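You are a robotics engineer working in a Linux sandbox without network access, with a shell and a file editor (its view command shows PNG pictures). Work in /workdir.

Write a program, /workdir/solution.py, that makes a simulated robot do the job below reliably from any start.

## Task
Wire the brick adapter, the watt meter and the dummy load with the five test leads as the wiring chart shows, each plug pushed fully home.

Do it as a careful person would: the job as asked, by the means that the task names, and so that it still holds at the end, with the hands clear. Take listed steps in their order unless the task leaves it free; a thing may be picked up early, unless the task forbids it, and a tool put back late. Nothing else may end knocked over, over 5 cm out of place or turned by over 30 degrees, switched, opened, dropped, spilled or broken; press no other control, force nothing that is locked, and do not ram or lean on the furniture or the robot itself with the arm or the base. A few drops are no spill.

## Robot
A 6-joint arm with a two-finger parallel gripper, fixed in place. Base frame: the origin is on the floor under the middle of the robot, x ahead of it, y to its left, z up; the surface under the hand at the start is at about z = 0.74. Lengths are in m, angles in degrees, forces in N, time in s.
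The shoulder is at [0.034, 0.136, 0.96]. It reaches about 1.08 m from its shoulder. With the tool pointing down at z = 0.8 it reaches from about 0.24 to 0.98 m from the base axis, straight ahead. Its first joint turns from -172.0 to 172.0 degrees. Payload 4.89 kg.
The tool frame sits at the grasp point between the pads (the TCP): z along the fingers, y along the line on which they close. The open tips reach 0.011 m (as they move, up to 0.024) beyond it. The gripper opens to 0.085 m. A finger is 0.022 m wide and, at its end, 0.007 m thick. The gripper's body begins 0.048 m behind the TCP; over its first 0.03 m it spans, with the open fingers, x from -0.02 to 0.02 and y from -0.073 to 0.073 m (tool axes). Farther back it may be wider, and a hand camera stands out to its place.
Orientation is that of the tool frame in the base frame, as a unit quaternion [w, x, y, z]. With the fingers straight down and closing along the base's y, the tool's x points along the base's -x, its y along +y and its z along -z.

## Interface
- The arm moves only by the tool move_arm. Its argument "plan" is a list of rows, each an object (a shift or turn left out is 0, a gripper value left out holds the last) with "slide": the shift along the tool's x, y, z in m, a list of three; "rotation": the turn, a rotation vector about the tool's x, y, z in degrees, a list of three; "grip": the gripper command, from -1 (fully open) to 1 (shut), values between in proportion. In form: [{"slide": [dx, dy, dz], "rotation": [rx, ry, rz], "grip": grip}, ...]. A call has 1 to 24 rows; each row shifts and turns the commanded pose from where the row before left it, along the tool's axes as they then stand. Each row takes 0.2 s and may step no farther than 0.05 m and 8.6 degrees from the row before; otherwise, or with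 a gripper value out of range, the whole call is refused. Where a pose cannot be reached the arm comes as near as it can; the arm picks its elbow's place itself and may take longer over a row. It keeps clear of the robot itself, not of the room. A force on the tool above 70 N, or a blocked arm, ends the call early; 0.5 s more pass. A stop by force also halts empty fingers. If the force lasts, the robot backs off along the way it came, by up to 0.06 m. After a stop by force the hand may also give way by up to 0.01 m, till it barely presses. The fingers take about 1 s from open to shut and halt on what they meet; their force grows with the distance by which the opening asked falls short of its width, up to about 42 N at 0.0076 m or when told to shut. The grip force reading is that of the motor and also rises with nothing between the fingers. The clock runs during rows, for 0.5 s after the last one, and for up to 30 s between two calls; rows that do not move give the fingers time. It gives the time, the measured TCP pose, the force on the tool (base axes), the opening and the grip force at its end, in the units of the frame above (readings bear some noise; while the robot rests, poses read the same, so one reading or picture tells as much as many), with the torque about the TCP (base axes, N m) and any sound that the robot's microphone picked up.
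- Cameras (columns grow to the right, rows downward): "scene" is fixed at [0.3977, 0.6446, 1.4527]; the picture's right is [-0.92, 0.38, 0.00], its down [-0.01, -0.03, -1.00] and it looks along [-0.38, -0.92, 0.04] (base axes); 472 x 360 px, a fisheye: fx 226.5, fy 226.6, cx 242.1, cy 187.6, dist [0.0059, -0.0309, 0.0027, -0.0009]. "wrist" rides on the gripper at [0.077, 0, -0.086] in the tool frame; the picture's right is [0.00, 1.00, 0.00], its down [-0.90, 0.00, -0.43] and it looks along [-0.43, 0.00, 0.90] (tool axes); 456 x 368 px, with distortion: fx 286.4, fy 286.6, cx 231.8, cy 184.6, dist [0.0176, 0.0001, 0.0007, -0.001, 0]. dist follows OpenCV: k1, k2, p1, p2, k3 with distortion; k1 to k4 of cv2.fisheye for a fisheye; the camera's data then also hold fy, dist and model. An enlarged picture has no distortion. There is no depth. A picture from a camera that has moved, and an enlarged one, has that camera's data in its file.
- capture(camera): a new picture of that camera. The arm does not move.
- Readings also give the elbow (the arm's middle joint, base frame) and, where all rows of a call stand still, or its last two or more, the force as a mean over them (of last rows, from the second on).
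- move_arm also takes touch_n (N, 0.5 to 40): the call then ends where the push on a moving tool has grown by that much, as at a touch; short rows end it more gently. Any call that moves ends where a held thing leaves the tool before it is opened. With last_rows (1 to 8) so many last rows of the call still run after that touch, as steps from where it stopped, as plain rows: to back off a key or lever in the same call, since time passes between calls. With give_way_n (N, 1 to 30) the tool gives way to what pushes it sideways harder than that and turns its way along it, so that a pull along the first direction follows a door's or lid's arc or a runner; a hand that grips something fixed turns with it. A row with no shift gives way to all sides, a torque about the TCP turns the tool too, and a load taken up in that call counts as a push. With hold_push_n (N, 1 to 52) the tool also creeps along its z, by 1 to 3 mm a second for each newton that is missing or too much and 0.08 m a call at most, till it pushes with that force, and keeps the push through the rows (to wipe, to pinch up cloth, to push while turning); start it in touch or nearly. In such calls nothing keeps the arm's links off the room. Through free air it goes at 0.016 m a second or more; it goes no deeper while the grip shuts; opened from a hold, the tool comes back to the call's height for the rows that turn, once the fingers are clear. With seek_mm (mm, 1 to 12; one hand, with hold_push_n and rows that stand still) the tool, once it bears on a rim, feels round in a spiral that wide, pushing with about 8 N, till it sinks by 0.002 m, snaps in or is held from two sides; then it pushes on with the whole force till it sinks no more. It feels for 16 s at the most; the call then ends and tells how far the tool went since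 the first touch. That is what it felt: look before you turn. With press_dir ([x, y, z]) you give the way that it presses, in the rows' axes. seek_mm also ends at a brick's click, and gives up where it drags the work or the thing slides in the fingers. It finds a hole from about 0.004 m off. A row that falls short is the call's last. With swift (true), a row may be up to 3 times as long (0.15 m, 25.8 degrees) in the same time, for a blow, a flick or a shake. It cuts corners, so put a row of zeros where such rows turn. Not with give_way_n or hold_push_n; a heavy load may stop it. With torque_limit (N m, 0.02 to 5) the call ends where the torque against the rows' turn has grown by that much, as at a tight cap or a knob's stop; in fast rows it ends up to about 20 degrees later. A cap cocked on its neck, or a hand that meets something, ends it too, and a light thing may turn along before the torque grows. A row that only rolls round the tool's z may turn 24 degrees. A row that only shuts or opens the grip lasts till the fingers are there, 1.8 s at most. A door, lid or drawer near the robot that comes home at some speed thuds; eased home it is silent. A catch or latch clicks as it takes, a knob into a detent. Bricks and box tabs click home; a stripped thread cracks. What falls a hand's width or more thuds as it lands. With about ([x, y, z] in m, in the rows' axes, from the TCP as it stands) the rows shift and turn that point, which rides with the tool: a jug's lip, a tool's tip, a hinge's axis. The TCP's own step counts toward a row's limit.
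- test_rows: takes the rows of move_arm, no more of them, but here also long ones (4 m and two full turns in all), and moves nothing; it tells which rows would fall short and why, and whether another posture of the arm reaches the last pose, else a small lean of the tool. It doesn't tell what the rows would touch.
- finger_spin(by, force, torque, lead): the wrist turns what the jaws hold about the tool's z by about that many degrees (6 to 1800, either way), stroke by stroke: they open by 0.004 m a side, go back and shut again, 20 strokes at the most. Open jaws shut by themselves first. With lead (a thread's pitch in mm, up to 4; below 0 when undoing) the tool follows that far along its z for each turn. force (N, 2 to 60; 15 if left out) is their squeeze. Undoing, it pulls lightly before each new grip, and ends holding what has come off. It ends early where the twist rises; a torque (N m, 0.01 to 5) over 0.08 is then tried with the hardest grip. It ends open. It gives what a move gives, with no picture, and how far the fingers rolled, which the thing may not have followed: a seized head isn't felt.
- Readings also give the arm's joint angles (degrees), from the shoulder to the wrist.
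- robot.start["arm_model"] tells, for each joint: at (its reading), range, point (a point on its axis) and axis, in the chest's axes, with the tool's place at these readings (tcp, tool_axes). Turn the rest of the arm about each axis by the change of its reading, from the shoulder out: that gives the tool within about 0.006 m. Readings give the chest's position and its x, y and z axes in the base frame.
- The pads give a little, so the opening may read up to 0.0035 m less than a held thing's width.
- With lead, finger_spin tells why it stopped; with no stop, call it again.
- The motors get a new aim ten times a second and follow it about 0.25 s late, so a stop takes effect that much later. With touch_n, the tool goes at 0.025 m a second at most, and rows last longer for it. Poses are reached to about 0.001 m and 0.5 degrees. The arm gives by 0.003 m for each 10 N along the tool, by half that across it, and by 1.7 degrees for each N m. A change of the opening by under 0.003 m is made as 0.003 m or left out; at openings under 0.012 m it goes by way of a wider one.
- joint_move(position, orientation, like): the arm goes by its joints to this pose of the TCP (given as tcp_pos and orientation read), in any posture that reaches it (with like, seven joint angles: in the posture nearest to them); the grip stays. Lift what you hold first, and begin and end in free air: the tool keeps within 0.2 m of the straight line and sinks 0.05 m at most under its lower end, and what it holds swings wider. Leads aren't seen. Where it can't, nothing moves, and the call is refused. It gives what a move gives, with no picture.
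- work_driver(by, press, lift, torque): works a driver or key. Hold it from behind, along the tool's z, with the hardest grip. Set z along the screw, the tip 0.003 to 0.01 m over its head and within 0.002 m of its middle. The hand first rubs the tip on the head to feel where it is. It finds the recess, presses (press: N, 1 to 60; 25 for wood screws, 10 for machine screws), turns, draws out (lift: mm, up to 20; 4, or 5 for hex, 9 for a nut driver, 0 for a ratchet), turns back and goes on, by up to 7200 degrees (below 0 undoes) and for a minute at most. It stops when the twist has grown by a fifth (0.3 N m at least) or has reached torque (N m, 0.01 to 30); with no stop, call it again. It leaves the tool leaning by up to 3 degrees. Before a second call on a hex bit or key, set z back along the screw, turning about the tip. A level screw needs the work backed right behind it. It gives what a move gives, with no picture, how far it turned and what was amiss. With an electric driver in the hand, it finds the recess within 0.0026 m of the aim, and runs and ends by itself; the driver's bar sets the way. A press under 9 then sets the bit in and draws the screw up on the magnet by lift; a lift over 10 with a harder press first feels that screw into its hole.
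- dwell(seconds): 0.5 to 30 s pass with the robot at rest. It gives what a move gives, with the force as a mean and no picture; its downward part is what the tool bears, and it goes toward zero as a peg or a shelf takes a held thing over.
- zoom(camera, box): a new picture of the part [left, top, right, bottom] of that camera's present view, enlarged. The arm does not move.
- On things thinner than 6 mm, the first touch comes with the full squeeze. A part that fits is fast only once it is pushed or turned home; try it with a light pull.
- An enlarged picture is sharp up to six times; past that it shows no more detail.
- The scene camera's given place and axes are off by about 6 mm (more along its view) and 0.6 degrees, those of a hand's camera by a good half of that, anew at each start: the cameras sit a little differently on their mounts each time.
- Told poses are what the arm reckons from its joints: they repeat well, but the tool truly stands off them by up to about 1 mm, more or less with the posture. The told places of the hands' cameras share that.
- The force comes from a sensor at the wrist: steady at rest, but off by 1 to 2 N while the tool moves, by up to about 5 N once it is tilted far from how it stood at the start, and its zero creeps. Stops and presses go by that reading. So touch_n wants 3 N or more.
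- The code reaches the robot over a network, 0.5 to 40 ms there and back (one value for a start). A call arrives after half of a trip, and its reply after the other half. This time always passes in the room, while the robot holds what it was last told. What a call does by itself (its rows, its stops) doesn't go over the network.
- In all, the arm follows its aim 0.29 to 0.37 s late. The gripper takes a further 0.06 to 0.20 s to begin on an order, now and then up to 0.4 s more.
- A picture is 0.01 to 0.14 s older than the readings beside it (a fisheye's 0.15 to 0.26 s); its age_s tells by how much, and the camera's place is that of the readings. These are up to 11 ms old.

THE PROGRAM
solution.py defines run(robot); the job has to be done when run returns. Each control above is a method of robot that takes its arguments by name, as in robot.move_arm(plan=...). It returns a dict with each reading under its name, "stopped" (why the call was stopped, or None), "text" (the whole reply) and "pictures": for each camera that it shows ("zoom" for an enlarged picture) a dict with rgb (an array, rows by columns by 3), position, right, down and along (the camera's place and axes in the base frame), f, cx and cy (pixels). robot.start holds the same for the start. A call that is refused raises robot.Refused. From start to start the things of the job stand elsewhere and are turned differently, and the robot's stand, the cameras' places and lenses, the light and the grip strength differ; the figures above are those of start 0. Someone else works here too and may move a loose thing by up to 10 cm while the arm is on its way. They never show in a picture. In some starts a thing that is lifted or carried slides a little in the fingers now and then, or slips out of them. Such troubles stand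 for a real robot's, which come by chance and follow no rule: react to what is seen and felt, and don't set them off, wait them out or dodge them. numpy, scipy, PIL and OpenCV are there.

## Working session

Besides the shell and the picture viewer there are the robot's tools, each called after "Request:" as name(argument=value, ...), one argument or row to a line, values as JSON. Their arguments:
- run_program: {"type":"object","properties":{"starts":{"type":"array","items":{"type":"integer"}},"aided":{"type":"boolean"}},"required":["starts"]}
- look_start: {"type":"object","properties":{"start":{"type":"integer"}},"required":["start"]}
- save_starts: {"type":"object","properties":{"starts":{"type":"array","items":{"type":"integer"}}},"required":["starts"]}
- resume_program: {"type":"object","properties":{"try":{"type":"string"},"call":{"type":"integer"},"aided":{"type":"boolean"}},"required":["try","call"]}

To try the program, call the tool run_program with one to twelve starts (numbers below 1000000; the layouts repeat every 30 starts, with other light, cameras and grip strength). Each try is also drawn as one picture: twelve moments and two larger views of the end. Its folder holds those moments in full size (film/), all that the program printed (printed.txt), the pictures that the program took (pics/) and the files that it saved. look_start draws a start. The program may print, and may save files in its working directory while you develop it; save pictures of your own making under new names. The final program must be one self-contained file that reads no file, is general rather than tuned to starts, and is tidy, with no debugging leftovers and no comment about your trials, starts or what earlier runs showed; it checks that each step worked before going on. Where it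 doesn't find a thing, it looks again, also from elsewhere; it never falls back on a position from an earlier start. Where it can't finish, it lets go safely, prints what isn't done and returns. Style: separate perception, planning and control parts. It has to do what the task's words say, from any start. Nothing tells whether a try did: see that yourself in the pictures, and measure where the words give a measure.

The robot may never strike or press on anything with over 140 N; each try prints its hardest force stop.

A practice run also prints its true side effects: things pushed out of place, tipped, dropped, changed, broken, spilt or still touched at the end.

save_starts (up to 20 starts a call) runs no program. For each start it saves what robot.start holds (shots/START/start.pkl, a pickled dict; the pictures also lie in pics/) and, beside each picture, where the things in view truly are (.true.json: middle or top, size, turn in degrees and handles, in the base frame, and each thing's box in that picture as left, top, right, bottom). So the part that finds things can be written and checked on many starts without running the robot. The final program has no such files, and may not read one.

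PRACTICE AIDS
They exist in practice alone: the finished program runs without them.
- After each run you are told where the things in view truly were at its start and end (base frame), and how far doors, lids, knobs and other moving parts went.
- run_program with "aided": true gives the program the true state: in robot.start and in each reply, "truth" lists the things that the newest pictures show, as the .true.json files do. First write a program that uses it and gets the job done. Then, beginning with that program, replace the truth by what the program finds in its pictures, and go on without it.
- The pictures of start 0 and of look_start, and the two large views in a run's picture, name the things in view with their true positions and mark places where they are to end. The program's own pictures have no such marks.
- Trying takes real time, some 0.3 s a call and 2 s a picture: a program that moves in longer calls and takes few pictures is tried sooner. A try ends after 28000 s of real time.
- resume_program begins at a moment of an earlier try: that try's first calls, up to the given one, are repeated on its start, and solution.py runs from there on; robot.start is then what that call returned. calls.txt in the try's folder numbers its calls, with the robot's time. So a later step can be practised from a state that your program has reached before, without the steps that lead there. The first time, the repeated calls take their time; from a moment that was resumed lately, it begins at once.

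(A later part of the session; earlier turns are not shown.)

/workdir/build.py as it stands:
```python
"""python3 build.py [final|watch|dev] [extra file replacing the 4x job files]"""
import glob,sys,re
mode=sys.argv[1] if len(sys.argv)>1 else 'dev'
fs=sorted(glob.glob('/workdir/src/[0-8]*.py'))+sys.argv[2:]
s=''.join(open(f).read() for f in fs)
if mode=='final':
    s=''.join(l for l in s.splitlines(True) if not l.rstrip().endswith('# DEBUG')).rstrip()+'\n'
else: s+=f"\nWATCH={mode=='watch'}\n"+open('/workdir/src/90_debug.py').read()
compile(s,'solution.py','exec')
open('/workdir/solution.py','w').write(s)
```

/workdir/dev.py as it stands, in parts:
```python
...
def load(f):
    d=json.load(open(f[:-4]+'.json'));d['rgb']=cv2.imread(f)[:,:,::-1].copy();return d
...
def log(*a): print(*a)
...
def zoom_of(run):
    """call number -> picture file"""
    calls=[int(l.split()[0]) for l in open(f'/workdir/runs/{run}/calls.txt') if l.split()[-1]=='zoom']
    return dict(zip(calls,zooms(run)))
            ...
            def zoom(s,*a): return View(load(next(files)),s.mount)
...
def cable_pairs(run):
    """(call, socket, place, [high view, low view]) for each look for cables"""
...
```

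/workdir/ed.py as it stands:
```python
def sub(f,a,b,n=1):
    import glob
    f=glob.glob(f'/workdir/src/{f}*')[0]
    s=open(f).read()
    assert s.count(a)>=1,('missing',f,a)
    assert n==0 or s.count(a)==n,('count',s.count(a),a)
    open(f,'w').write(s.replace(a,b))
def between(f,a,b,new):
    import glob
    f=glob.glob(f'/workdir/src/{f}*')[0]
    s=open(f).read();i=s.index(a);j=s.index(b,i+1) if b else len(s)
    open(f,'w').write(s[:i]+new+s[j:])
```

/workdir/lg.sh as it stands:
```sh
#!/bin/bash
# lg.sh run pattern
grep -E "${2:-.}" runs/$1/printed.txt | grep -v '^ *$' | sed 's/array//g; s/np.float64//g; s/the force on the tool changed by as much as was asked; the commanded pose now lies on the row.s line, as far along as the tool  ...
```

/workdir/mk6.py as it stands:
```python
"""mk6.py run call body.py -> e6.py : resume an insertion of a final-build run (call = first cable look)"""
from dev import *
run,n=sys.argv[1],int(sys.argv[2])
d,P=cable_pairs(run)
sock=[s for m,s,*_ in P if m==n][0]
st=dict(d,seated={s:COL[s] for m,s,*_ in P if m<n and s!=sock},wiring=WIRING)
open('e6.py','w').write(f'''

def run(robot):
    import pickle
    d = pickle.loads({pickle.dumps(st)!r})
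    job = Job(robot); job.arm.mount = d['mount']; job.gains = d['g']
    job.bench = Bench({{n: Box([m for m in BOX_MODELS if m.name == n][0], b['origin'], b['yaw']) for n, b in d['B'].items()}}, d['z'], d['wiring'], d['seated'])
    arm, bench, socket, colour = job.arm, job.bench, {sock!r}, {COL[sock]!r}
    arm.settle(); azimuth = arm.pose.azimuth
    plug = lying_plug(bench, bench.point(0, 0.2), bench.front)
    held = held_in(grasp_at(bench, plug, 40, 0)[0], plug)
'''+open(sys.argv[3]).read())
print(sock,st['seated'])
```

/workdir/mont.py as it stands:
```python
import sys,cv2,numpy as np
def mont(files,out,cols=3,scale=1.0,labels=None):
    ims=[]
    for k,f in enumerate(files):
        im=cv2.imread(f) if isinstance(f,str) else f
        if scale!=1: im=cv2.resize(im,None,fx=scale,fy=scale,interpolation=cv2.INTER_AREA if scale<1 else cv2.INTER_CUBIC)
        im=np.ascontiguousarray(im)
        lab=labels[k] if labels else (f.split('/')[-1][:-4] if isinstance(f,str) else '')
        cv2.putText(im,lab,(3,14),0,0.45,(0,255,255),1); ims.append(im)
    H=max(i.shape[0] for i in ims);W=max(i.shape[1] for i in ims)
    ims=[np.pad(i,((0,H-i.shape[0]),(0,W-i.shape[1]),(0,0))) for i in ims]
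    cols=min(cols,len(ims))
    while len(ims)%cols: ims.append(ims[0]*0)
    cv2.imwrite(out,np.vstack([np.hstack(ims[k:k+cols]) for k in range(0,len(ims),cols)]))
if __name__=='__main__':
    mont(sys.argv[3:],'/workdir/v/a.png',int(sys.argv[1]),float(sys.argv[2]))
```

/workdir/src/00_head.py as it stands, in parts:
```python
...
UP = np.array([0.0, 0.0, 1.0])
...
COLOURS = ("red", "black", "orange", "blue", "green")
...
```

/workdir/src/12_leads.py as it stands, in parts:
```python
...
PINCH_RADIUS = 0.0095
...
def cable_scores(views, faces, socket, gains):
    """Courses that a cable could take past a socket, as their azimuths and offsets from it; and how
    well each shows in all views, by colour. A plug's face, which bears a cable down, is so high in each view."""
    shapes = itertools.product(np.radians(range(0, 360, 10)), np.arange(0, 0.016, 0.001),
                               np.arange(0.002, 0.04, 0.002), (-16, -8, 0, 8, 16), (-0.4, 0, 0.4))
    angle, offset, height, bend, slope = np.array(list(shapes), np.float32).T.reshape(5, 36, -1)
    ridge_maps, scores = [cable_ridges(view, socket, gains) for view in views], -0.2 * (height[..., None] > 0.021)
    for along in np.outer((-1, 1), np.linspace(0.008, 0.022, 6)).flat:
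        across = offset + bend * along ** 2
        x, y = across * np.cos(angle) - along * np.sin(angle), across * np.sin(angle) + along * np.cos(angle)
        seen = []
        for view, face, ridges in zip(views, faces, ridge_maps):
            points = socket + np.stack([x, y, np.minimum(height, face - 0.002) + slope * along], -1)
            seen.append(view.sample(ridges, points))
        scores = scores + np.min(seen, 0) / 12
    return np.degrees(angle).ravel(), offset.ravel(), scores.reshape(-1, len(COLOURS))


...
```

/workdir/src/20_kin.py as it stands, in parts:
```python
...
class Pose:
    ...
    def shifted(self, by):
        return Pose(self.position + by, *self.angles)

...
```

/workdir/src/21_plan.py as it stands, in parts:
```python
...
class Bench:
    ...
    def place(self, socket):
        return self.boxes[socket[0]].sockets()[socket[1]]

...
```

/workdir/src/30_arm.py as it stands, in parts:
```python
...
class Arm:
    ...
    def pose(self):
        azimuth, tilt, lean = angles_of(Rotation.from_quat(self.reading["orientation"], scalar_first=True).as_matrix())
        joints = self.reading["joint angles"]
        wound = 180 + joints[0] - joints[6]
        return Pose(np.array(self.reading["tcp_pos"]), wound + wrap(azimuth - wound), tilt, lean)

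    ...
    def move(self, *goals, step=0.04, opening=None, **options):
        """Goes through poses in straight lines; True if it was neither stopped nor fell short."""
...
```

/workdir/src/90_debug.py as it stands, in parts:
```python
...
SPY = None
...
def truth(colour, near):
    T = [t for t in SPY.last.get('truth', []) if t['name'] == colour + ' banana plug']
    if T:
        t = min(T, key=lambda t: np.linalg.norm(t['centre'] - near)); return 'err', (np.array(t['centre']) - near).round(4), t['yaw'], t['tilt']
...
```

View /workdir/v/a.png

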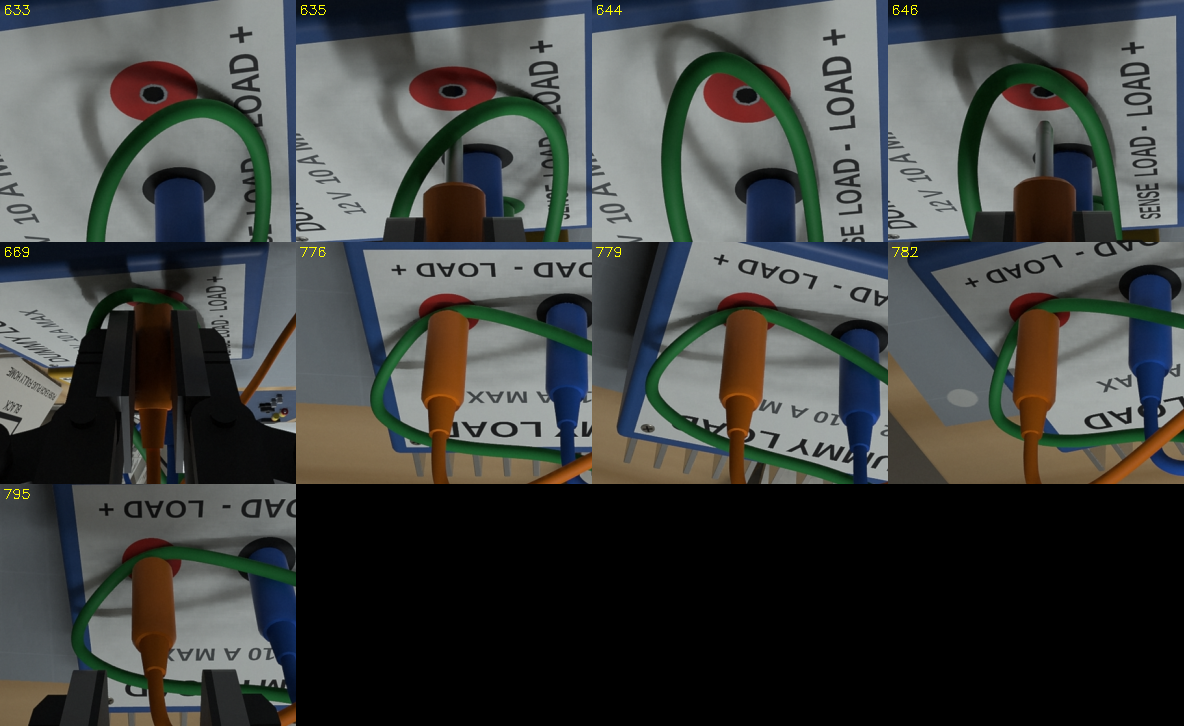

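```bash
cd /workdir && cat > b3.py <<'E'
    box = lambda: [(t['name'], np.round(t['centre'],4), t['tilt']) for t in SPY.last.get('truth', []) if 'load' in t['name']]
    log(arm.force)
    for k in range(12):
        arm.move(arm.aim.shifted(.0015*UP), step=.001); f=arm.force
        arm.zoom(); log('pull', arm.pose.position[2], f, box(), truth(colour, bench.place(socket)+.013*UP))
        if f[2] < -25: break
E
python3 mk6.py 024_start142 644 b3.py && python3 build.py watch e6.py
python3 - <<'E'
from ed import *
sub('12','(-16, -8, 0, 8, 16), (-0.4','(-44, -28, -16, -8, 0, 8, 16), (-0.4')
E
cat > t16.py <<'E'
from dev import *
import dev; dev.log=lambda *a:0
res=[]
for r in sorted(glob.glob('runs/019_start*')+glob.glob('runs/02[04]_start*'))[int(sys.argv[1])::2]:
    r=os.path.basename(r); d,P=cable_pairs(r)
    for n,s,p,V in P:
        w,o,sc=cable_scores(V,[.06,.022],p,d['g'])
        near=sc[o<PINCH_RADIUS]; c=near.max(0).argmax(); k=near[:,c].argmax()
        res.append((r,n,s,COLOURS[c],near.max(),sc[:,c].max(),o[o<PINCH_RADIUS][k]))
pickle.dump(res,open(f'v/near{sys.argv[1]}.pkl','wb'))
E
(python3 t16.py 0 & python3 t16.py 1; wait); cat > t17.py <<'E'
from dev import *
res=sorted(sum([pickle.load(open(f,'rb')) for f in glob.glob('v/near?.pkl')],[]),key=lambda e:-e[4])
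print(len(res),np.histogram([e[4] for e in res],np.arange(0,1.01,.05))[0])
ims=[];lab=[]
for r,n,s,c,a,b,o in res[:30]:
    ims.append(zoom_of(r)[n+2]);lab.append(f'{r[-3:]} {n} {c[:3]} {a:.2f} {b:.2f} {o*1000:.0f}')
mont(ims,'v/a.png',6,.5,lab)
E
python3 t17.py
```

```text
('dummy load', 0) {('watt meter', 4): 'red', ('brick adapter', 1): 'red', ('watt meter', 3): 'black', ('brick adapter', 0): 'black', ('dummy load', 2): 'green', ('watt meter', 0): 'green', ('dummy load', 1): 'blue', ('watt meter', 1): 'blue'}
360 [  0  39  18  16  10   8  50 134  44  10   2   5   5   9   2   5   2   1   0   0]
```

Request:
resume_program(
  try="024_start142",
  call=668,
  aided=true,
)

```text
start 142: the program ran to its end; ended at 739 s after 26 calls; force stops 0; side effects: tr orange lead b is still touched; picture: runs/025_start142/film.png
truly, at the start (base frame, m): red test lead middle [0.768, 0.26, 0.743]; red banana plug middle [0.955, 0.26, 0.746], turned 90.0 degrees; red banana plug middle [0.581, 0.26, 0.746], turned 90.0 degrees; black test lead middle [0.744, 0.186, 0.743]; black banana plug middle [0.931, 0.184, 0.746], turned 89.0 degrees; black banana plug middle [0.557, 0.188, 0.746], turned 89.0 degrees; orange test lead middle [0.838, 0.342, 0.743]; orange banana plug middle [1.025, 0.35, 0.746], turned 92.0 degrees; orange banana plug middle [0.651, 0.334, 0.746], turned 92.0 degrees; blue test lead middle [0.799, 0.224, 0.743]; blue banana plug middle [0.986, 0.224, 0.746], turned 90.0 degrees; blue banana plug middle [0.612, 0.224, 0.746], turned 90.0 degrees; green test lead middle [0.725, 0.309, 0.743]; green banana plug middle [0.912, 0.301, 0.746], turned 88.0 degrees; green banana plug middle [0.539, 0.317, 0.746], turned 87.0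 degrees; dummy load middle [0.597, 0.07, 0.765], turned -175.0 degrees
truly, at the end (base frame, m): red test lead middle [0.938, 0.084, 0.885]; black test lead middle [0.902, 0.082, 0.823]; orange test lead middle [0.589, 0.17, 0.789]; orange banana plug middle [0.559, 0.099, 0.821], turned 108.0 degrees; blue test lead middle [0.704, 0.095, 0.836]; blue banana plug middle [0.594, 0.103, 0.803], turned 109.0 degrees; green test lead middle [0.616, 0.101, 0.823]; dummy load middle [0.597, 0.07, 0.765], turned -175.0 degrees; watt meter middle [0.783, 0.086, 0.764], turned -175.0 degrees; wiring chart middle [0.817, -0.146, 0.873], turned 176.0 degrees; brick adapter middle [0.974, 0.096, 0.765], turned -176.0 degrees
, array([0.0001, 0.0013, 0.0137]), 108.0, 2)
[22 737s] pull 0.8338 [ 0.7 -0.3 -0.1] [('dummy load', array([0.597, 0.07 , 0.765]), 0)] ('err', array([0.0001, 0.0013, 0.0157]), 108.0, 2)
[24 738s] pull 0.8347 [ 0.1 -0.4 -0.4] [('dummy load', array([0.597, 0.07 , 0.765]), 0)] ('err', array([0.0001, 0.0013, 0.0167]), 108.0, 2)
[26 739s] pull 0.8363 [-0.1 -0.8 -0.5] [('dummy load', array([0.597, 0.07 , 0.765]), 0)] ('err', array([0.0001, 0.0013, 0.0187]), 108.0, 2)
                                                                                                                                                                                                                                                                                                                                                                                                                                                                                                                                                                                                                                                                                                                                                                                                                                                                                                                                                                                                                                                                                                                                                                                                                                                  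                                                                                                                                                                                                                                                                                                                                                                                                                                                                                                                                                                                                                                                                                                                                                                                                                              
[26 739s] real 40.7425 cpu 1.0691
```

```bash
cd /workdir && R=$(ls -d runs/* | tail -1); ./lg.sh $(basename $R) . 200
```

```text
[2 726s] [-1.1 -0.7 8.4]
[4 727s] pull 0.8208 [-0.3 -0.8 3. ] [('dummy load', ([0.597, 0.07 , 0.765]), 0)] ('err', ([0.0011, 0.0013, 0.0027]), 108.0, 2)
[6 728s] pull 0.8211 [ 0.4 -0.9 1. ] [('dummy load', ([0.597, 0.07 , 0.765]), 0)] ('err', ([0.0011, 0.0013, 0.0027]), 108.0, 2)
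[8 729s] pull 0.8213 [-0.2 -0.9 -1.7] [('dummy load', ([0.597, 0.07 , 0.765]), 0)] ('err', ([0.0011, 0.0013, 0.0037]), 108.0, 2)
[10 730s] pull 0.8217 [-1.6 -0.4 -6.7] [('dummy load', ([0.597, 0.07 , 0.765]), 0)] ('err', ([0.0011, 0.0013, 0.0037]), 108.0, 2)
[12 731s] pull 0.8227 [ 0.4 -1.9 -9.8] [('dummy load', ([0.597, 0.07 , 0.765]), 0)] ('err', ([0.0011, 0.0013, 0.0047]), 108.0, 2)
[14 732s] pull 0.8271 [ 1.6 1.2 -1.5] [('dummy load', ([0.597, 0.07 , 0.765]), 0)] ('err', ([0.0011, 0.0013, 0.0087]), 108.0, 2)
[16 733s] pull 0.8299 [ 2.4 -1.6 0.6] [('dummy load', ([0.597, 0.07 , 0.765]), 0)] ('err', ([0.0011, 0.0023, 0.0117]), 108.0, 2)
[18 734s] pull 0.83 [2.5 0.8 0.1] [('dummy load', ([0.597, 0.07 , 0.765]), 0)] ('err', ([0.0011, 0.0013, 0.0117]), 108.0, 2)
[20 736s] pull 0.8315 [ 0.8 0.1 -0.2] [('dummy load', ([0.597, 0.07 , 0.765]), 0)] ('err', ([0.0001, 0.0013, 0.0137]), 108.0, 2)
[22 737s] pull 0.8338 [ 0.7 -0.3 -0.1] [('dummy load', ([0.597, 0.07 , 0.765]), 0)] ('err', ([0.0001, 0.0013, 0.0157]), 108.0, 2)
[24 738s] pull 0.8347 [ 0.1 -0.4 -0.4] [('dummy load', ([0.597, 0.07 , 0.765]), 0)] ('err', ([0.0001, 0.0013, 0.0167]), 108.0, 2)
[26 739s] pull 0.8363 [-0.1 -0.8 -0.5] [('dummy load', ([0.597, 0.07 , 0.765]), 0)] ('err', ([0.0001, 0.0013, 0.0187]), 108.0, 2)
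[26 739s] real 40.7425 cpu 1.0691
```

View /workdir/v/a.png

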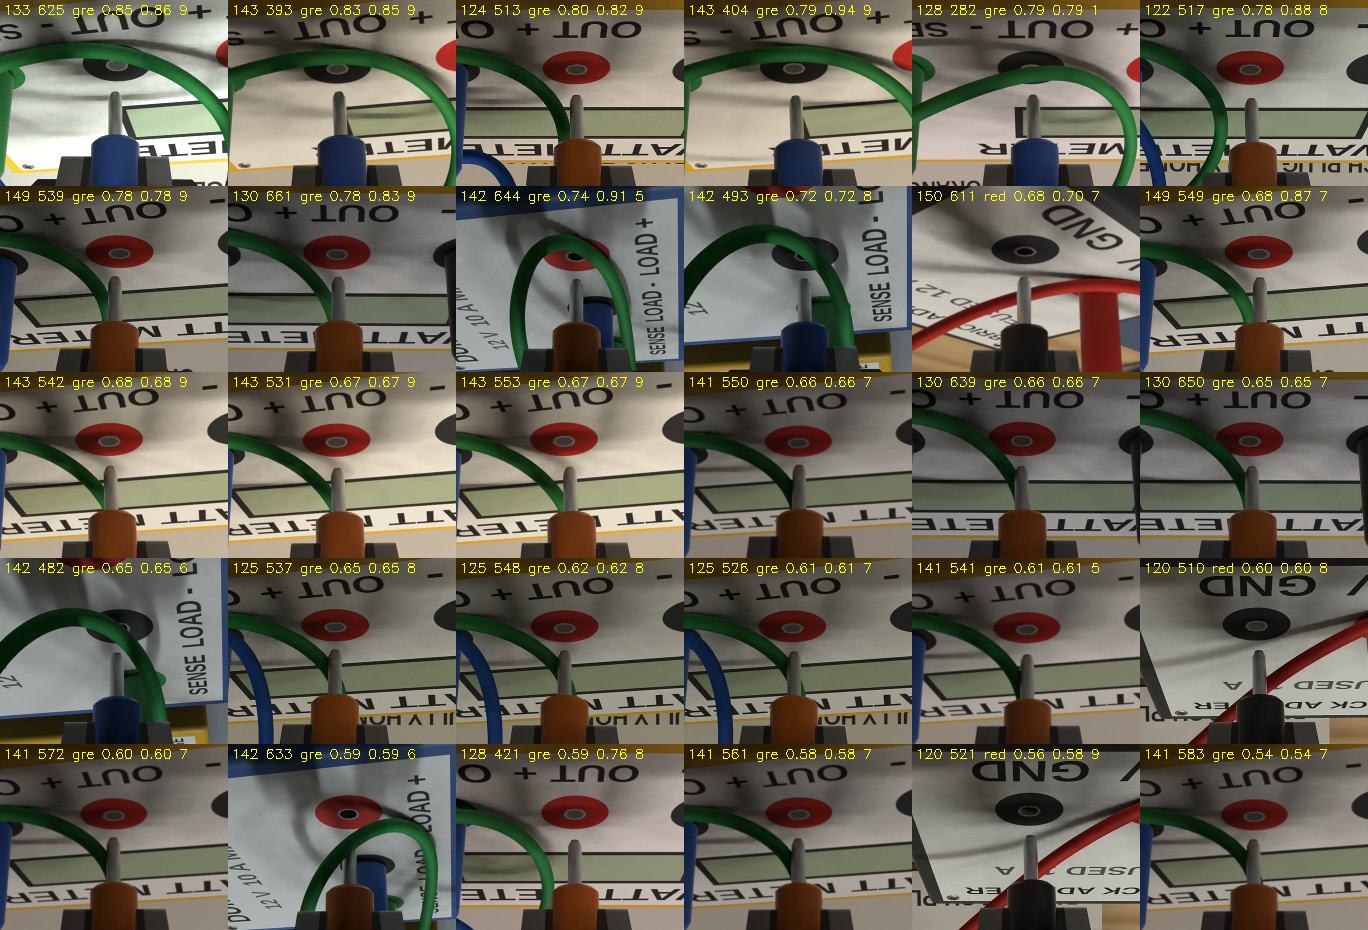

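```bash
cd /workdir && python3 - <<'E'
from dev import *
Z=zoom_of('024_start142'); print([n for n in Z if 103<n<135],[n for n in Z if 164<n<200])
E
cat > b3.py <<'E'
    box = lambda: [(np.round(t['centre'],4), t['tilt']) for t in SPY.last.get('truth', []) if socket[0] in t['name']]
    for k in range(12):
        arm.move(arm.aim.shifted(.002*UP), step=.001); f=arm.force
        arm.zoom(); log('pull', arm.pose.position[2], f[2], box(), truth(colour, bench.place(socket)+.013*UP)[1][2])
        if f[2] < -25: break
    print(' '*600)
E
python3 mk6.py 024_start142 164 b3.py && python3 build.py watch e6.py
```

```text
[105, 108, 109, 110, 111, 127, 132, 133, 134] [166, 169, 170, 171, 172, 189, 194, 195, 196, 197, 198, 199]
('brick adapter', 1) {('watt meter', 4): 'red'}
```

Request:
resume_program(
  try="024_start142",
  call=186,
  aided=true,
)

```text
start 142: the program ran to its end; ended at 218 s after 26 calls; force stops 0; side effects: tr red lead b is still touched; picture: runs/026_start142/film.png
truly, at the start (base frame, m): red test lead middle [0.768, 0.26, 0.743]; red banana plug middle [0.955, 0.26, 0.746], turned 90.0 degrees; red banana plug middle [0.581, 0.26, 0.746], turned 90.0 degrees; black test lead middle [0.744, 0.186, 0.743]; black banana plug middle [0.931, 0.184, 0.746], turned 89.0 degrees; black banana plug middle [0.557, 0.188, 0.746], turned 89.0 degrees; orange test lead middle [0.838, 0.342, 0.743]; orange banana plug middle [1.025, 0.35, 0.746], turned 92.0 degrees; orange banana plug middle [0.651, 0.334, 0.746], turned 92.0 degrees; blue test lead middle [0.799, 0.224, 0.743]; blue banana plug middle [0.986, 0.224, 0.746], turned 90.0 degrees; blue banana plug middle [0.612, 0.224, 0.746], turned 90.0 degrees; green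 test lead middle [0.725, 0.309, 0.743]; green banana plug middle [0.912, 0.301, 0.746], turned 88.0 degrees; green banana plug middle [0.539, 0.317, 0.746], turned 87.0 degrees; dummy load middle [0.597, 0.07, 0.765], turned -175.0 degrees
truly, at the end (base frame, m): red test lead middle [0.933, 0.084, 0.897]; red banana plug middle [0.99, 0.118, 0.826], turned -43.0 degrees; green test lead middle [0.725, 0.309, 0.743]; brick adapter middle [0.974, 0.096, 0.765], turned -176.0 degrees; watt meter middle [0.783, 0.086, 0.764], turned -175.0 degrees; rumble motor middle [1.21, 0.105, 0.752], turned -180.0 degrees; wiring chart middle [0.817, -0.146, 0.873], turned 176.0 degrees; dummy load middle [0.597, 0.07, 0.765], turned -175.0 degrees
                                                                                                                                                                                                                                                                                                                                                                                                                                                                                
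                                                                                                                                                                                                                                                                                                                                                                                                                                                                                                                                                                                                                                                                                                                                                                                                                                                                                                                                                                                                                                                                                                                                                                                                                                                                                                                                                                                                                                                                                                                                                                                                                                                                                                                                                                                                                                                                                                                                                                                                                                                                                
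[26 218s] real 25.5461 cpu 0.8039
```

```bash
cd /workdir && R=$(ls -d runs/* | tail -1); ./lg.sh $(basename $R) . 200
```

```text
[4 204s] pull 0.8233 3.1 [(([0.974, 0.096, 0.765]), 0)] 0.0007
[6 205s] pull 0.8234 -1.0 [(([0.974, 0.096, 0.765]), 0)] 0.0007
[8 207s] pull 0.8251 -6.3 [(([0.974, 0.096, 0.765]), 0)] 0.0027
[10 208s] pull 0.8299 -2.5 [(([0.974, 0.096, 0.765]), 0)] 0.0077
[12 209s] pull 0.8312 -1.7 [(([0.974, 0.096, 0.765]), 0)] 0.0087
[13 211s] heard pop
[14 211s] pull 0.8346 -0.2 [(([0.974, 0.096, 0.765]), 0)] 0.0117
[16 212s] pull 0.8359 0.6 [(([0.974, 0.096, 0.765]), 0)] 0.0137
[18 213s] pull 0.8385 0.6 [(([0.974, 0.096, 0.765]), 0)] 0.0157
[20 214s] pull 0.8403 0.2 [(([0.974, 0.096, 0.765]), 0)] 0.0177
[22 216s] pull 0.8428 0.5 [(([0.974, 0.096, 0.765]), 0)] 0.0207
[24 217s] pull 0.8446 0.5 [(([0.974, 0.096, 0.765]), 0)] 0.0217
[26 218s] pull 0.8466 0.9 [(([0.974, 0.096, 0.765]), 0)] 0.0237
[26 218s] real 25.5461 cpu 0.8039
```

```bash
cd /workdir && ls && cat src/40_job.py
```

```text
b1.py
b2.py
b3.py
build.py
dev.py
e1.py
e2.py
e3.py
e4.py
e5.py
e6.py
ed.py
lg.sh
lib0.py
mk5.py
mk6.py
mont.py
pics
runs
shots
sm.sh
solution.py
src
start0
t1.py
t10.py
t11.py
t12.py
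t13.py
t14.py
t15.py
t16.py
t17.py
t2.py
t3.py
t4.py
t5.py
t6.py
t7.py
t8.py
t9.py
v
class Job:
    """The whole task: look round, then take and seat one plug after another, checking each step."""

    def __init__(self, robot):
        self.arm = Arm(robot)
        self.kinematics = Kinematics(robot.start)
        self.bench = None
        self.gains = np.ones(3, np.float32)
        self.tried = []
        self.trail = []
        self.proud = set()

    # ---- moving about ----

    def rise(self):
        """Takes the open hand up to where nothing stands in its way."""
        table_z = self.bench.table_z if self.bench else NOMINAL_TABLE_Z + 0.1
        pose = self.arm.aim
        if pose.position[2] < table_z + 0.22:
            self.arm.travel(*(self.kinematics.within_reach(pose.at_height(z))
                              for z in np.linspace(pose.position[2], table_z + 0.27, 4)[1:]))

    def way_to(self, goal):
        """A way through free air to a pose that stays within reach."""
        start = self.arm.aim
        count = 4 + int(np.linalg.norm(goal.angles - start.angles) / 13)
        way = [start.towards(goal, k / count) for k in range(1, count + 1)]
        return [goal] if self.kinematics.reaches(*way) else [self.kinematics.within_reach(pose) for pose in way]

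    def haul(self, *way, step=0.02):
        """Carries the held plug along a way, and notes it as the way back."""
        self.arm.travel(*way, step=step)
        self.trail += way
        if not self.arm.holding:
            raise Setback("the plug has slipped out of the fingers")

    def view_from(self, pose):
        self.arm.travel(*self.way_to(pose), opening=FULL_OPENING)
        self.arm.settle()

    # ---- looking ----

    def find_instruments(self):
        self.rise()
        targets = [(0.76, 0.05), (0.76, -0.1), (0.72, 0.22), (0.55, 0.05), (0.6, -0.25), (0.55, 0.35)]
        for target in targets:
            target = np.array([*target, NOMINAL_TABLE_Z + 0.05])
            for tilt in (22, 12):
                self.view_from(pose_looking(target, 0.46, 90, tilt))
                view = self.arm.zoom()
                self.gains = grey_balance(view)
                boxes = find_boxes(view, NOMINAL_TABLE_Z, self.gains)
                if len(boxes) == len(BOX_MODELS) and self.measure_instruments(Bench(boxes, NOMINAL_TABLE_Z)):
                    return
                if not boxes:
                    break
                target[1] = np.mean([box.origin[1] for box in boxes.values()]) - 0.02
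        raise Setback("the three instruments were not found")

    def measure_instruments(self, bench):
        """Sights the sockets from several sides, which also shows how the camera sits on the hand."""
        sightings = []
        for distance, azimuth, tilt, offset in ((0.46, 0, 14, 0.0), (0.32, 60, 0, 0.1), (0.32, 110, 35, -0.1),
                                                (0.33, 0, -15, -0.1)):
            self.view_from(pose_looking(bench.point(offset, 0), distance, bench.front + azimuth, tilt))
            for name, box in bench.boxes.items():
                view = self.arm.look_at(box.origin, 0.2)
                for number, place in enumerate(box.sockets()):
                    middle = fit_disc(view, place, self.gains, 0.012) if view.past_fingers(place, 25) else None
                    if middle is not None:
                        sightings.append((view, name, number, view.project(middle)))
        if len(sightings) < 24:
            return False
        mount, boxes, table_z, misfit = calibrate(sightings, bench.boxes)
        log("calibrated", mount * 1000, table_z, misfit * 1000, len(sightings))  # DEBUG
        if misfit > 0.0006:
            return False
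        self.arm.mount, self.bench = mount, Bench(boxes, table_z)
        for name, box in boxes.items():
            view = next(view for view, seen, _, _ in sightings if seen == name)
            box.panel = panel_image(View(view.picture, mount), box)
        return True

    def study_chart(self):
        bench = self.bench
        for offset, swing, tilt in ((0, 0, -40), (-0.1, 0, -45), (0.1, 0, -35), (0, 10, -45), (0, -10, -30)):
            self.view_from(pose_looking(bench.point(offset, -0.17) + 0.1 * UP, 0.48, bench.front + swing, tilt))
            views = self.arm.tiles()
            bench.wiring = read_chart(views, self.gains)
            log("chart", read_chart.votes, bench.wiring); keep("chart", V=views, g=self.gains)  # DEBUG
            if bench.wiring:
                return
        raise Setback("the wiring chart could not be read")

    def survey(self, along, ahead, tilt):
        """Maps the leads from above, and notes where the instruments stand now."""
        bench = self.bench
        self.rise()
        self.view_from(bench.overview(along, ahead, tilt))
        view, tiles = self.arm.zoom(), self.arm.tiles()
        cv2.imwrite(f"o{SPY.n:04d}.jpg", view.picture["rgb"][:, :, ::-1]); scene("survey", bench.point(0, .08), 75)  # DEBUG
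        for name, box in bench.boxes.items():
            if view.past_fingers(box.sockets(), 15).all():
                bench.boxes[name] = track_box(view, box)
        keep("survey", v=view, T=tiles, B=bench.boxes, mount=self.arm.mount, g=self.gains, z=bench.table_z, seated=bench.seated, wiring=bench.wiring)  # DEBUG
        area = np.array([bench.point(along, ahead) for along in (-0.42, 0.42) for ahead in (-0.14, 0.34)])
        bench.leads = LeadMap(tiles, area.min(0), area.max(0), bench.table_z + 0.005, bench.boxes.values(), self.gains)

    def locate_plug(self, colour, plug):
        """A plug's pose in space, from a look at it from either side."""
        side, views = np.cross(UP, plug.axis), []
        side *= np.sign(side @ (self.bench.leads.eye - plug.middle))
        azimuth = np.clip(self.bench.front + wrap(azimuth_of(plug.axis) - self.bench.front), 40, 150)
        for offset in (0.09, -0.09):
            eye = plug.middle + offset * side + 0.38 * UP
            poses = [pose_placing(CAMERA_IN_TOOL, eye, azimuth, tilt) for tilt in range(-20, 46, 5)]
            poses = [self.kinematics.within_reach(pose) for pose in poses]
            pitches = [np.degrees(np.arctan2(*(pose.to_tool(plug.middle) - CAMERA_IN_TOOL)[::2])) for pose in poses]
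            self.view_from(poses[np.argmin(np.abs(np.array(pitches) + CAMERA_PITCH - 6))])
            views.append(self.arm.look_at(plug.middle + 0.02 * unit(self.bench.leads.eye - plug.middle), 0.12))
        keep("stereo", V=views, c=colour, plug=plug, mount=self.arm.mount, g=self.gains, eye=self.bench.leads.eye)  # DEBUG
        plug, share = fit_plug(views, colour, plug, self.bench.leads.eye - plug.middle, self.gains)
        log("located", colour, plug.middle, round(azimuth_of(plug.axis)), round(np.degrees(np.arcsin(plug.axis[2])), 1), round(share, 2), truth(colour, plug.at(-.013)))  # DEBUG
        if share < 0.45:
            raise Setback(f"the {colour} plug is not where it was seen")
        rim = BODY_RADIUS * np.linalg.norm(plug.axis[:2])
        gap = min(plug.tip[2] - 0.001, *(plug.at([-0.001, -0.028])[:, 2] - rim)) - self.bench.floor_under(plug.middle)
        if gap < 0.002:
            sight = sum(unit(view.origin - plug.middle) for view in views)
            plug = Plug(plug.face - gap * sight / sight[2], plug.axis)
        return plug

    def measure_held(self, colour, guess):
        """Where the plug sits in the hand now."""
        self.check_hold(colour)
        pose = self.arm.pose
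        views = [self.arm.look_at(pose.to_room(guess.at(along)), width).in_frame(pose.position, pose.axes)
                 for along, width in ((-0.014, 0.085), (0.003, 0.042), (-0.032, 0.04))]
        held, share = fit_held_plug(views, guess)
        keep("hand", V=views, c=colour, held=guess, P=pose, mount=self.arm.mount, g=self.gains, truth=truth(colour, pose.to_room(guess.at(-.013))))  # DEBUG
        log("held", (held.tip * 1000).round(2), np.degrees([np.arctan2(held.axis[0], held.axis[2]), held.axis[1]]).round(1), round(share, 2), truth(colour, pose.to_room(held.at(-.013))))  # DEBUG
        return held if share > 0.4 else guess

    def sight_socket(self, socket):
        """Where a socket is, as the camera sees it from the hand's present pose; None if it is not there."""
        place = self.bench.place(socket)
        view = self.arm.look_at(place, 0.05)
        seen = fit_disc(view, place, self.gains, 0.007)
        colour = self.bench.boxes[socket[0]].model.discs[socket[1]]
        log("socket", None if seen is None else (((seen - place) * 1000).round(2), disc_is(colour, view, seen, self.gains)))  # DEBUG
        return seen if seen is not None and disc_is(colour, view, seen, self.gains) else None

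    # ---- taking a plug ----

    def check_hold(self, colour):
        if not 0.0085 < self.arm.opening < 0.0128:
            raise Setback(f"the fingers do not hold the {colour} plug by its body")

    def straddle(self, colour, plug, grasp, slack):
        """Lowers the open fingers to either side of a plug; False if they stop higher than the slack allows."""
        arm, pose = self.arm, grasp.pose
        above = self.kinematics.within_reach(pose.shifted(0.16 * UP))
        arm.travel(*self.way_to(above.at_height(self.bench.table_z + 0.25)), opening=grasp.opening)
        arm.travel(above, pose.shifted(0.06 * UP), pose.shifted(0.035 * UP), step=0.03)
        view = arm.look_at(plug.middle, 0.1)
        if not plug_shows(view, plug, colour, self.gains):
            keep("moved", v=view, c=colour, plug=plug, mount=arm.mount, g=self.gains)  # DEBUG
            raise Setback(f"the {colour} plug has been moved")
        if not arm.move(pose.shifted(0.018 * UP), step=0.005, touch_n=10):
            raise Setback(f"the hand met something on its way to the {colour} plug")
        arm.nudge(pose.shifted(0.016 * UP))
        if not arm.move(pose.shifted(0.003 * UP), step=0.004, touch_n=5) or not arm.move(
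                pose.shifted(-0.0015 * (grasp.depth < FULL_DEPTH) * UP), step=0.001, touch_n=3):
            arm.travel(arm.aim.shifted(0.0004 * UP))
        log("down", pose.angles.round(), ((arm.pose.position - pose.position) * 1000).round(1))  # DEBUG
        return arm.pose.position[2] < pose.position[2] + slack

    def close_on(self, plug):
        """Closes the fingers on a plug and tells where it should then be in the hand."""
        arm = self.arm
        arm.grip(0.0)
        log("gripped", arm.opening, arm.reading["finger_force"])  # DEBUG
        self.trail = [arm.pose]
        return held_in(arm.pose, plug)

    def shift(self, colour, plug, clutter):
        """Lays a plug that cannot be taken properly where it can."""
        arm, bench = self.arm, self.bench
        plan = plan_shift(bench, self.kinematics, clutter, colour, plug)
        if plan is None:
            raise Setback(f"the hand cannot get at the {colour} plug")
        pinch, goal = plan
        log("SHIFT", pinch.depth, pinch.pose.position, pinch.pose.angles.round(), goal.position, goal.angles.round())  # DEBUG
        if not self.straddle(colour, plug, pinch, 0.007):
            raise Setback(f"the fingers met something beside the {colour} plug")
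        if pinch.depth < FIRM_DEPTH:
            arm.move(goal.at_height(arm.aim.position[2] + 0.0005), step=0.004, touch_n=8)
            arm.grip(PICK_OPENING)
            return
        self.close_on(plug)
        if arm.opening < 0.002:
            raise Setback(f"the fingers missed the {colour} plug")
        z = goal.position[2] + 0.04 if bench.is_in_front(plug.middle) else bench.middle[2] + 0.17
        z = max(z, arm.aim.position[2] + 0.03)
        self.haul(self.kinematics.within_reach(arm.aim.at_height(z)), step=0.015)
        self.haul(*self.way_to(goal.at_height(z)), step=0.015)
        self.set_down(goal)

    def set_down(self, pose):
        if self.arm.move(pose.shifted(0.025 * UP), step=0.015):
            self.arm.move(pose.shifted(0.001 * UP), step=0.003, touch_n=5)
        self.arm.grip(PICK_OPENING)

    def give_up_hold(self):
        """Takes a held plug back the way it came and lays it down there; empty fingers just open."""
        trail, self.trail = self.trail, []
        if self.arm.holding and trail:
            self.arm.move(self.arm.pose.shifted(0.015 * UP), *trail[:0:-1], step=0.02)
            self.set_down(trail[0])
        elif self.arm.opening < PINCH_OPENING - 0.002:
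            self.arm.grip(PICK_OPENING)

    # ---- seating a plug ----

    def carry(self, colour, plug, held, delivery):
        """Brings a plug upright over its socket."""
        arm, bench, start = self.arm, self.bench, self.arm.aim
        if delivery.hang:
            drawn = start.shifted(-0.12 * heading(start.azimuth)).at_height(bench.table_z + 0.3)
            self.haul(start.shifted(0.06 * UP), self.kinematics.within_reach(drawn), step=0.025)
            self.haul(*self.way_to(delivery.hang.shifted(0.05 * UP)), step=0.025)
            self.haul(delivery.hang, step=0.015)
            arm.settle(1.0)
            scene("hang", delivery.hang.position - .2 * UP, 75)  # DEBUG
            self.haul(delivery.hang.shifted(-0.06 * UP))
        else:
            inward = unit((bench.anchor(colour) - start.position) * [1, 1, 0])
            z = bench.middle[2] + (0.09 if bench.is_in_front(plug.middle) else 0.18)
            self.haul(start.shifted(0.04 * UP), self.kinematics.within_reach(start.shifted(0.02 * inward).at_height(z)))
        home = upright_pose(held, bench.place(delivery.socket), delivery.azimuth)
        self.haul(*self.way_to(home.shifted(0.07 * UP + 0.03 * heading(delivery.azimuth))), home.shifted(0.06 * UP))
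        arm.settle()
        scene("hover", home.position, 55)  # DEBUG

    def line_up(self, colour, held, socket, azimuth):
        """Looks at the plug and at its socket; gives the plug in the hand and the pose in which
        the tip of its pin is in the mouth of the socket."""
        held, place = self.measure_held(colour, held), self.sight_socket(socket)
        if place is None:
            return held, None
        mouth = upright_pose(held, place + PIN_LENGTH * UP, azimuth)
        if not -57 < mouth.tilt < -15 or not self.kinematics.reaches(mouth):
            raise Setback(f"the {colour} plug has turned in the fingers")
        return held, mouth

    def brush(self, held, socket, mouth, way):
        """Sweeps the held plug's pin over the panel, along a way from its socket and back."""
        arm, low = self.arm, mouth.shifted(0.0012 * UP)
        arm.nudge(low)
        for stroke in (way, -0.015 * unit(way)):
            arm.move(plan_brush(self.bench, self.kinematics, low, held, socket, stroke), step=0.005, touch_n=4)
            log("BRUSH", ((arm.pose.position - mouth.position) * 1000).round(1), arm.force)  # DEBUG
            arm.travel(low, step=0.008)

    def clear_socket(self, colour, held, socket, mouth):
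        """Gets any cable that would be pinched under the plug out of its way."""
        arm, place = self.arm, mouth.to_room(held.tip)
        heights = np.array([0.046, 0.008])
        for attempt in range(5):
            views, faces = [], heights + PIN_LENGTH
            for height in heights:
                arm.travel(mouth.shifted(height * UP), step=0.01)
                views.append(arm.look_at(place + 0.008 * UP, 0.06))
            way = cable_over(views, faces, place, self.gains)
            log("cable", cable_over.last); keep("cable", V=views, S=place, g=self.gains, mount=arm.mount); scene("low", place + [-.03, 0, .04], 40)  # DEBUG
            if attempt in (0, 2) and loop_hangs_over(views[-1], faces[-1], place, colour, self.gains):
                up, down = plan_arch(self.bench, self.kinematics, mouth, colour)
                arm.move(*up, step=0.01, touch_n=6)
                log("ARCH", loop_hangs_over.last, arm.force)  # DEBUG
                arm.travel(*down, step=0.02)
                self.check_hold(colour)
            elif way is not None:
                self.brush(held, socket, mouth, (0.08 if attempt else 0.05) * way)
            else:
                return

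    def enter(self, colour, held, socket, azimuth):
        """Feels the pin into the socket; gives the plug in the hand, the pose at the socket's mouth
        and the free hand's force reading."""
        arm = self.arm
        held, mouth = self.line_up(colour, held, socket, azimuth)
        if mouth is None:
            arm.travel(arm.aim.shifted(-0.025 * UP), step=0.008)
            held, mouth = self.line_up(colour, held, socket, azimuth)
        if mouth is None:
            raise Setback(f"{self.bench.label(socket)} is not where it was seen")
        self.clear_socket(colour, held, socket, mouth)
        for offset in ((-0.4, 0), (-1.4, 0), (0.6, 0), (-0.4, 0.9), (-0.4, -0.9), (-2.5, 0), (1.7, 0)):
            arm.travel(mouth.shifted(0.006 * UP), step=0.008)
            arm.settle()
            free = arm.force
            held, seen = self.line_up(colour, held, socket, azimuth)
            mouth = seen or mouth
            target = mouth.shifted(0.001 * turn(UP, azimuth) @ [*offset, 0])
            arm.nudge(target.shifted(0.002 * UP))
            for _ in range(8):
                error, push = target.position - arm.pose.position, arm.force - free
                log("  feel", (-error * 1000).round(1), push)  # DEBUG
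                if error[2] > 0.0045:
                    log("entered", offset)  # DEBUG
                    return held, mouth, free
                if push[2] > 9:
                    break
                aside = 0.6 * error if push[2] < 2 and error[2] < 0.001 else 0.00015 * push
                arm.travel(arm.aim.shifted([*aside[:2], -0.0022]), step=0.0012)
            log("missed", offset, (-error * 1000).round(1)); keep("touch", v=arm.look_at(mouth.to_room(held.tip), .03), S=mouth.to_room(held.tip), P=arm.pose, held=held, mount=arm.mount, g=self.gains)  # DEBUG
        raise Setback(f"the {colour} plug did not find the hole of {self.bench.label(socket)}")

    def push_down(self, free, limit, lowest):
        """Pushes down, yielding sideways, till the plug snaps in, the push reaches a limit or the
        hand a height; then eases off. True if the plug snapped in."""
        arm, since_snap = self.arm, 0
        for _ in range(18):
            push = arm.force - free
            log("  push", round((arm.pose.position[2] - lowest) * 1000, 1), push)  # DEBUG
            if since_snap > 2 or push[2] > limit or arm.pose.position[2] < lowest:
                break
            arm.move(arm.aim.shifted([*(0.00012 * push[:2]), -0.003]), step=0.002)
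            if since_snap or "snap" in arm.reading.get("heard", ""):
                since_snap += 1
        arm.move(arm.pose.shifted(-0.0025 * UP), step=0.004)
        return since_snap > 0

    def let_go(self):
        arm, self.trail = self.arm, []
        arm.grip(PICK_OPENING - 0.002)
        arm.move(arm.aim.shifted(-0.035 * arm.aim.axes[:, 2]), step=0.012)

    def press_shoulder(self, socket, gap):
        """Shuts the fingers on a standing plug's sleeve and bears on its body, where they cannot slide."""
        arm, plan = self.arm, plan_press(self.bench, self.kinematics, socket, gap)
        if plan is None:
            raise Setback(f"the plug in {self.bench.label(socket)} is out of reach")
        pose, before = plan
        arm.travel(*self.way_to(before), step=0.02, opening=PICK_OPENING)
        arm.travel(pose, step=0.005, touch_n=12)
        arm.grip(0.0)
        arm.settle()
        log("SHOULDER", gap, arm.opening)  # DEBUG
        if not arm.holding:
            raise Setback(f"the {self.bench.seated.pop(socket)} plug has come out of {self.bench.label(socket)}")
        self.push_down(arm.force, 50, pose.position[2] - gap - 0.01)
        self.let_go()

    def inspect(self, socket):
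        """How far the plug in a socket stands above the panel; None if it is not seen there."""
        place, colour = self.bench.place(socket), self.bench.seated[socket]
        view = self.arm.look_at(place + 0.018 * UP, 0.085)
        seen = fit_disc(view, place, self.gains)
        gap = seat_gap(view, place if seen is None else seen, colour, self.gains)
        log("GAP", colour, socket, gap, seen is not None, truth(colour, place + .013 * UP)); keep("seated", v=view, c=colour, S=place, mount=self.arm.mount, g=self.gains)  # DEBUG
        return gap

    def push_home(self, colour, held, socket, mouth, free):
        """Pushes an entered plug in. It is let go only if it is deep enough to stand by itself."""
        snapped = self.push_down(free, 32, mouth.position[2] - PIN_LENGTH - 0.0015)
        if not snapped:
            slid = self.measure_held(colour, Plug(held.at(-0.008), held.axis))
            if self.arm.pose.to_room(slid.tip)[2] > self.bench.place(socket)[2] - 0.005:
                raise Setback(f"the {colour} plug slid in the fingers and did not go in")
        self.let_go()
        self.bench.seated[socket] = colour
        gap = self.inspect(socket)
        if not (snapped and is_home(gap)):
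            self.press_shoulder(socket, max(gap or 0.005, 0.003))
        self.back_off()

    def back_off(self):
        """Takes the open hand away from a seated plug and from under its cable."""
        pose = self.arm.aim
        self.arm.move(self.kinematics.within_reach(pose.shifted(0.05 * UP + 0.045 * heading(pose.azimuth))), step=0.02)

    # ---- the job ----

    def find_plug(self):
        """Looks from one place after another till a plug that is still to go in is in sight."""
        for dearest, viewpoint in itertools.product((SHUT_OUT_COST, np.inf), VIEWPOINTS):
            self.survey(*viewpoint)
            choice = choose_plug(self.bench, self.kinematics, self.tried, dearest)
            if choice:
                return choice
        raise Setback("no loose plug is in sight")

    def seat_next(self):
        colour, plug = self.find_plug()
        self.tried.append((colour, plug.middle))
        clutter = self.bench.leads.clutter(colour)
        plug = self.locate_plug(colour, plug)
        grasp = plan_grasp(self.bench, self.kinematics, clutter, plug)
        if grasp is None:
            self.shift(colour, plug, clutter)
            return
        delivery = plan_delivery(self.bench, self.kinematics, clutter, held_in(grasp.pose, plug), colour)
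        if delivery is None:
            raise Setback(f"no socket for the {colour} lead is within reach")
        if not self.straddle(colour, plug, grasp, 0.0035):
            self.rise()
            self.shift(colour, plug, clutter)
            return
        held = self.close_on(plug)
        self.check_hold(colour)
        self.carry(colour, plug, held, delivery)
        held, mouth, free = self.enter(colour, held, delivery.socket, delivery.azimuth)
        self.push_home(colour, held, delivery.socket, mouth, free)

    def check_box(self, name):
        """Looks at an instrument's plugs from the front, and presses on any that is not seen to be home."""
        bench, box = self.bench, self.bench.boxes[name]
        gaps = dict.fromkeys(socket for socket in bench.seated if socket[0] == name)
        for swing in (0, 20, -20):
            if gaps:
                self.view_from(pose_looking(box.origin, 0.3, box.yaw + 90 + swing, -24))
                gaps = {socket: gap for socket in gaps if not is_home(gap := self.inspect(socket))}
        for socket, gap in gaps.items():
            self.press_shoulder(socket, gap or 0.003)
            if not is_home(self.inspect(socket)):
                self.proud.add(socket)
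            self.back_off()

    def take_step(self):
        """Does what is due next; True once nothing is left to do."""
        if self.bench is None:
            self.find_instruments()
        elif self.bench.wiring is None:
            self.study_chart()
        elif lead_order(self.bench):
            self.seat_next()
        else:
            self.survey(*VIEWPOINTS[0])
            for name in self.bench.boxes:
                self.check_box(name)
            return True
        return False

    def wire_up(self):
        setbacks = 0
        for _ in range(45):
            try:
                if self.take_step():
                    return
                setbacks = 0
            except Setback as setback:
                setbacks += 1
                if setbacks == 7:
                    raise
                print(f"Trying again, since {setback}.")
                log("SETBACK", setback)  # DEBUG
                self.give_up_hold()
        raise Setback("too many tries were needed")

    def unfinished(self):
        bench = self.bench
        if bench is None or bench.wiring is None:
            return ["no lead is plugged in"]
        return ([f"the {colour} lead is not in {bench.label(socket)}"
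                 for colour in bench.wiring for socket in bench.open_sockets(colour)]
                + [f"the plug in {bench.label(socket)} is not fully home" for socket in self.proud])

    def run(self):
        try:
            self.wire_up()
        except Setback as setback:
            print(f"Stopped, since {setback}.")
        left = self.unfinished()
        print(f"Not done: {'; '.join(left)}." if left else "All five leads are plugged in as the chart shows.")
        with contextlib.suppress(Setback):
            self.give_up_hold()
            self.rise()
            if self.bench:
                self.view_from(self.bench.overview(*VIEWPOINTS[0]))


def run(robot):
    Job(robot).run()
```

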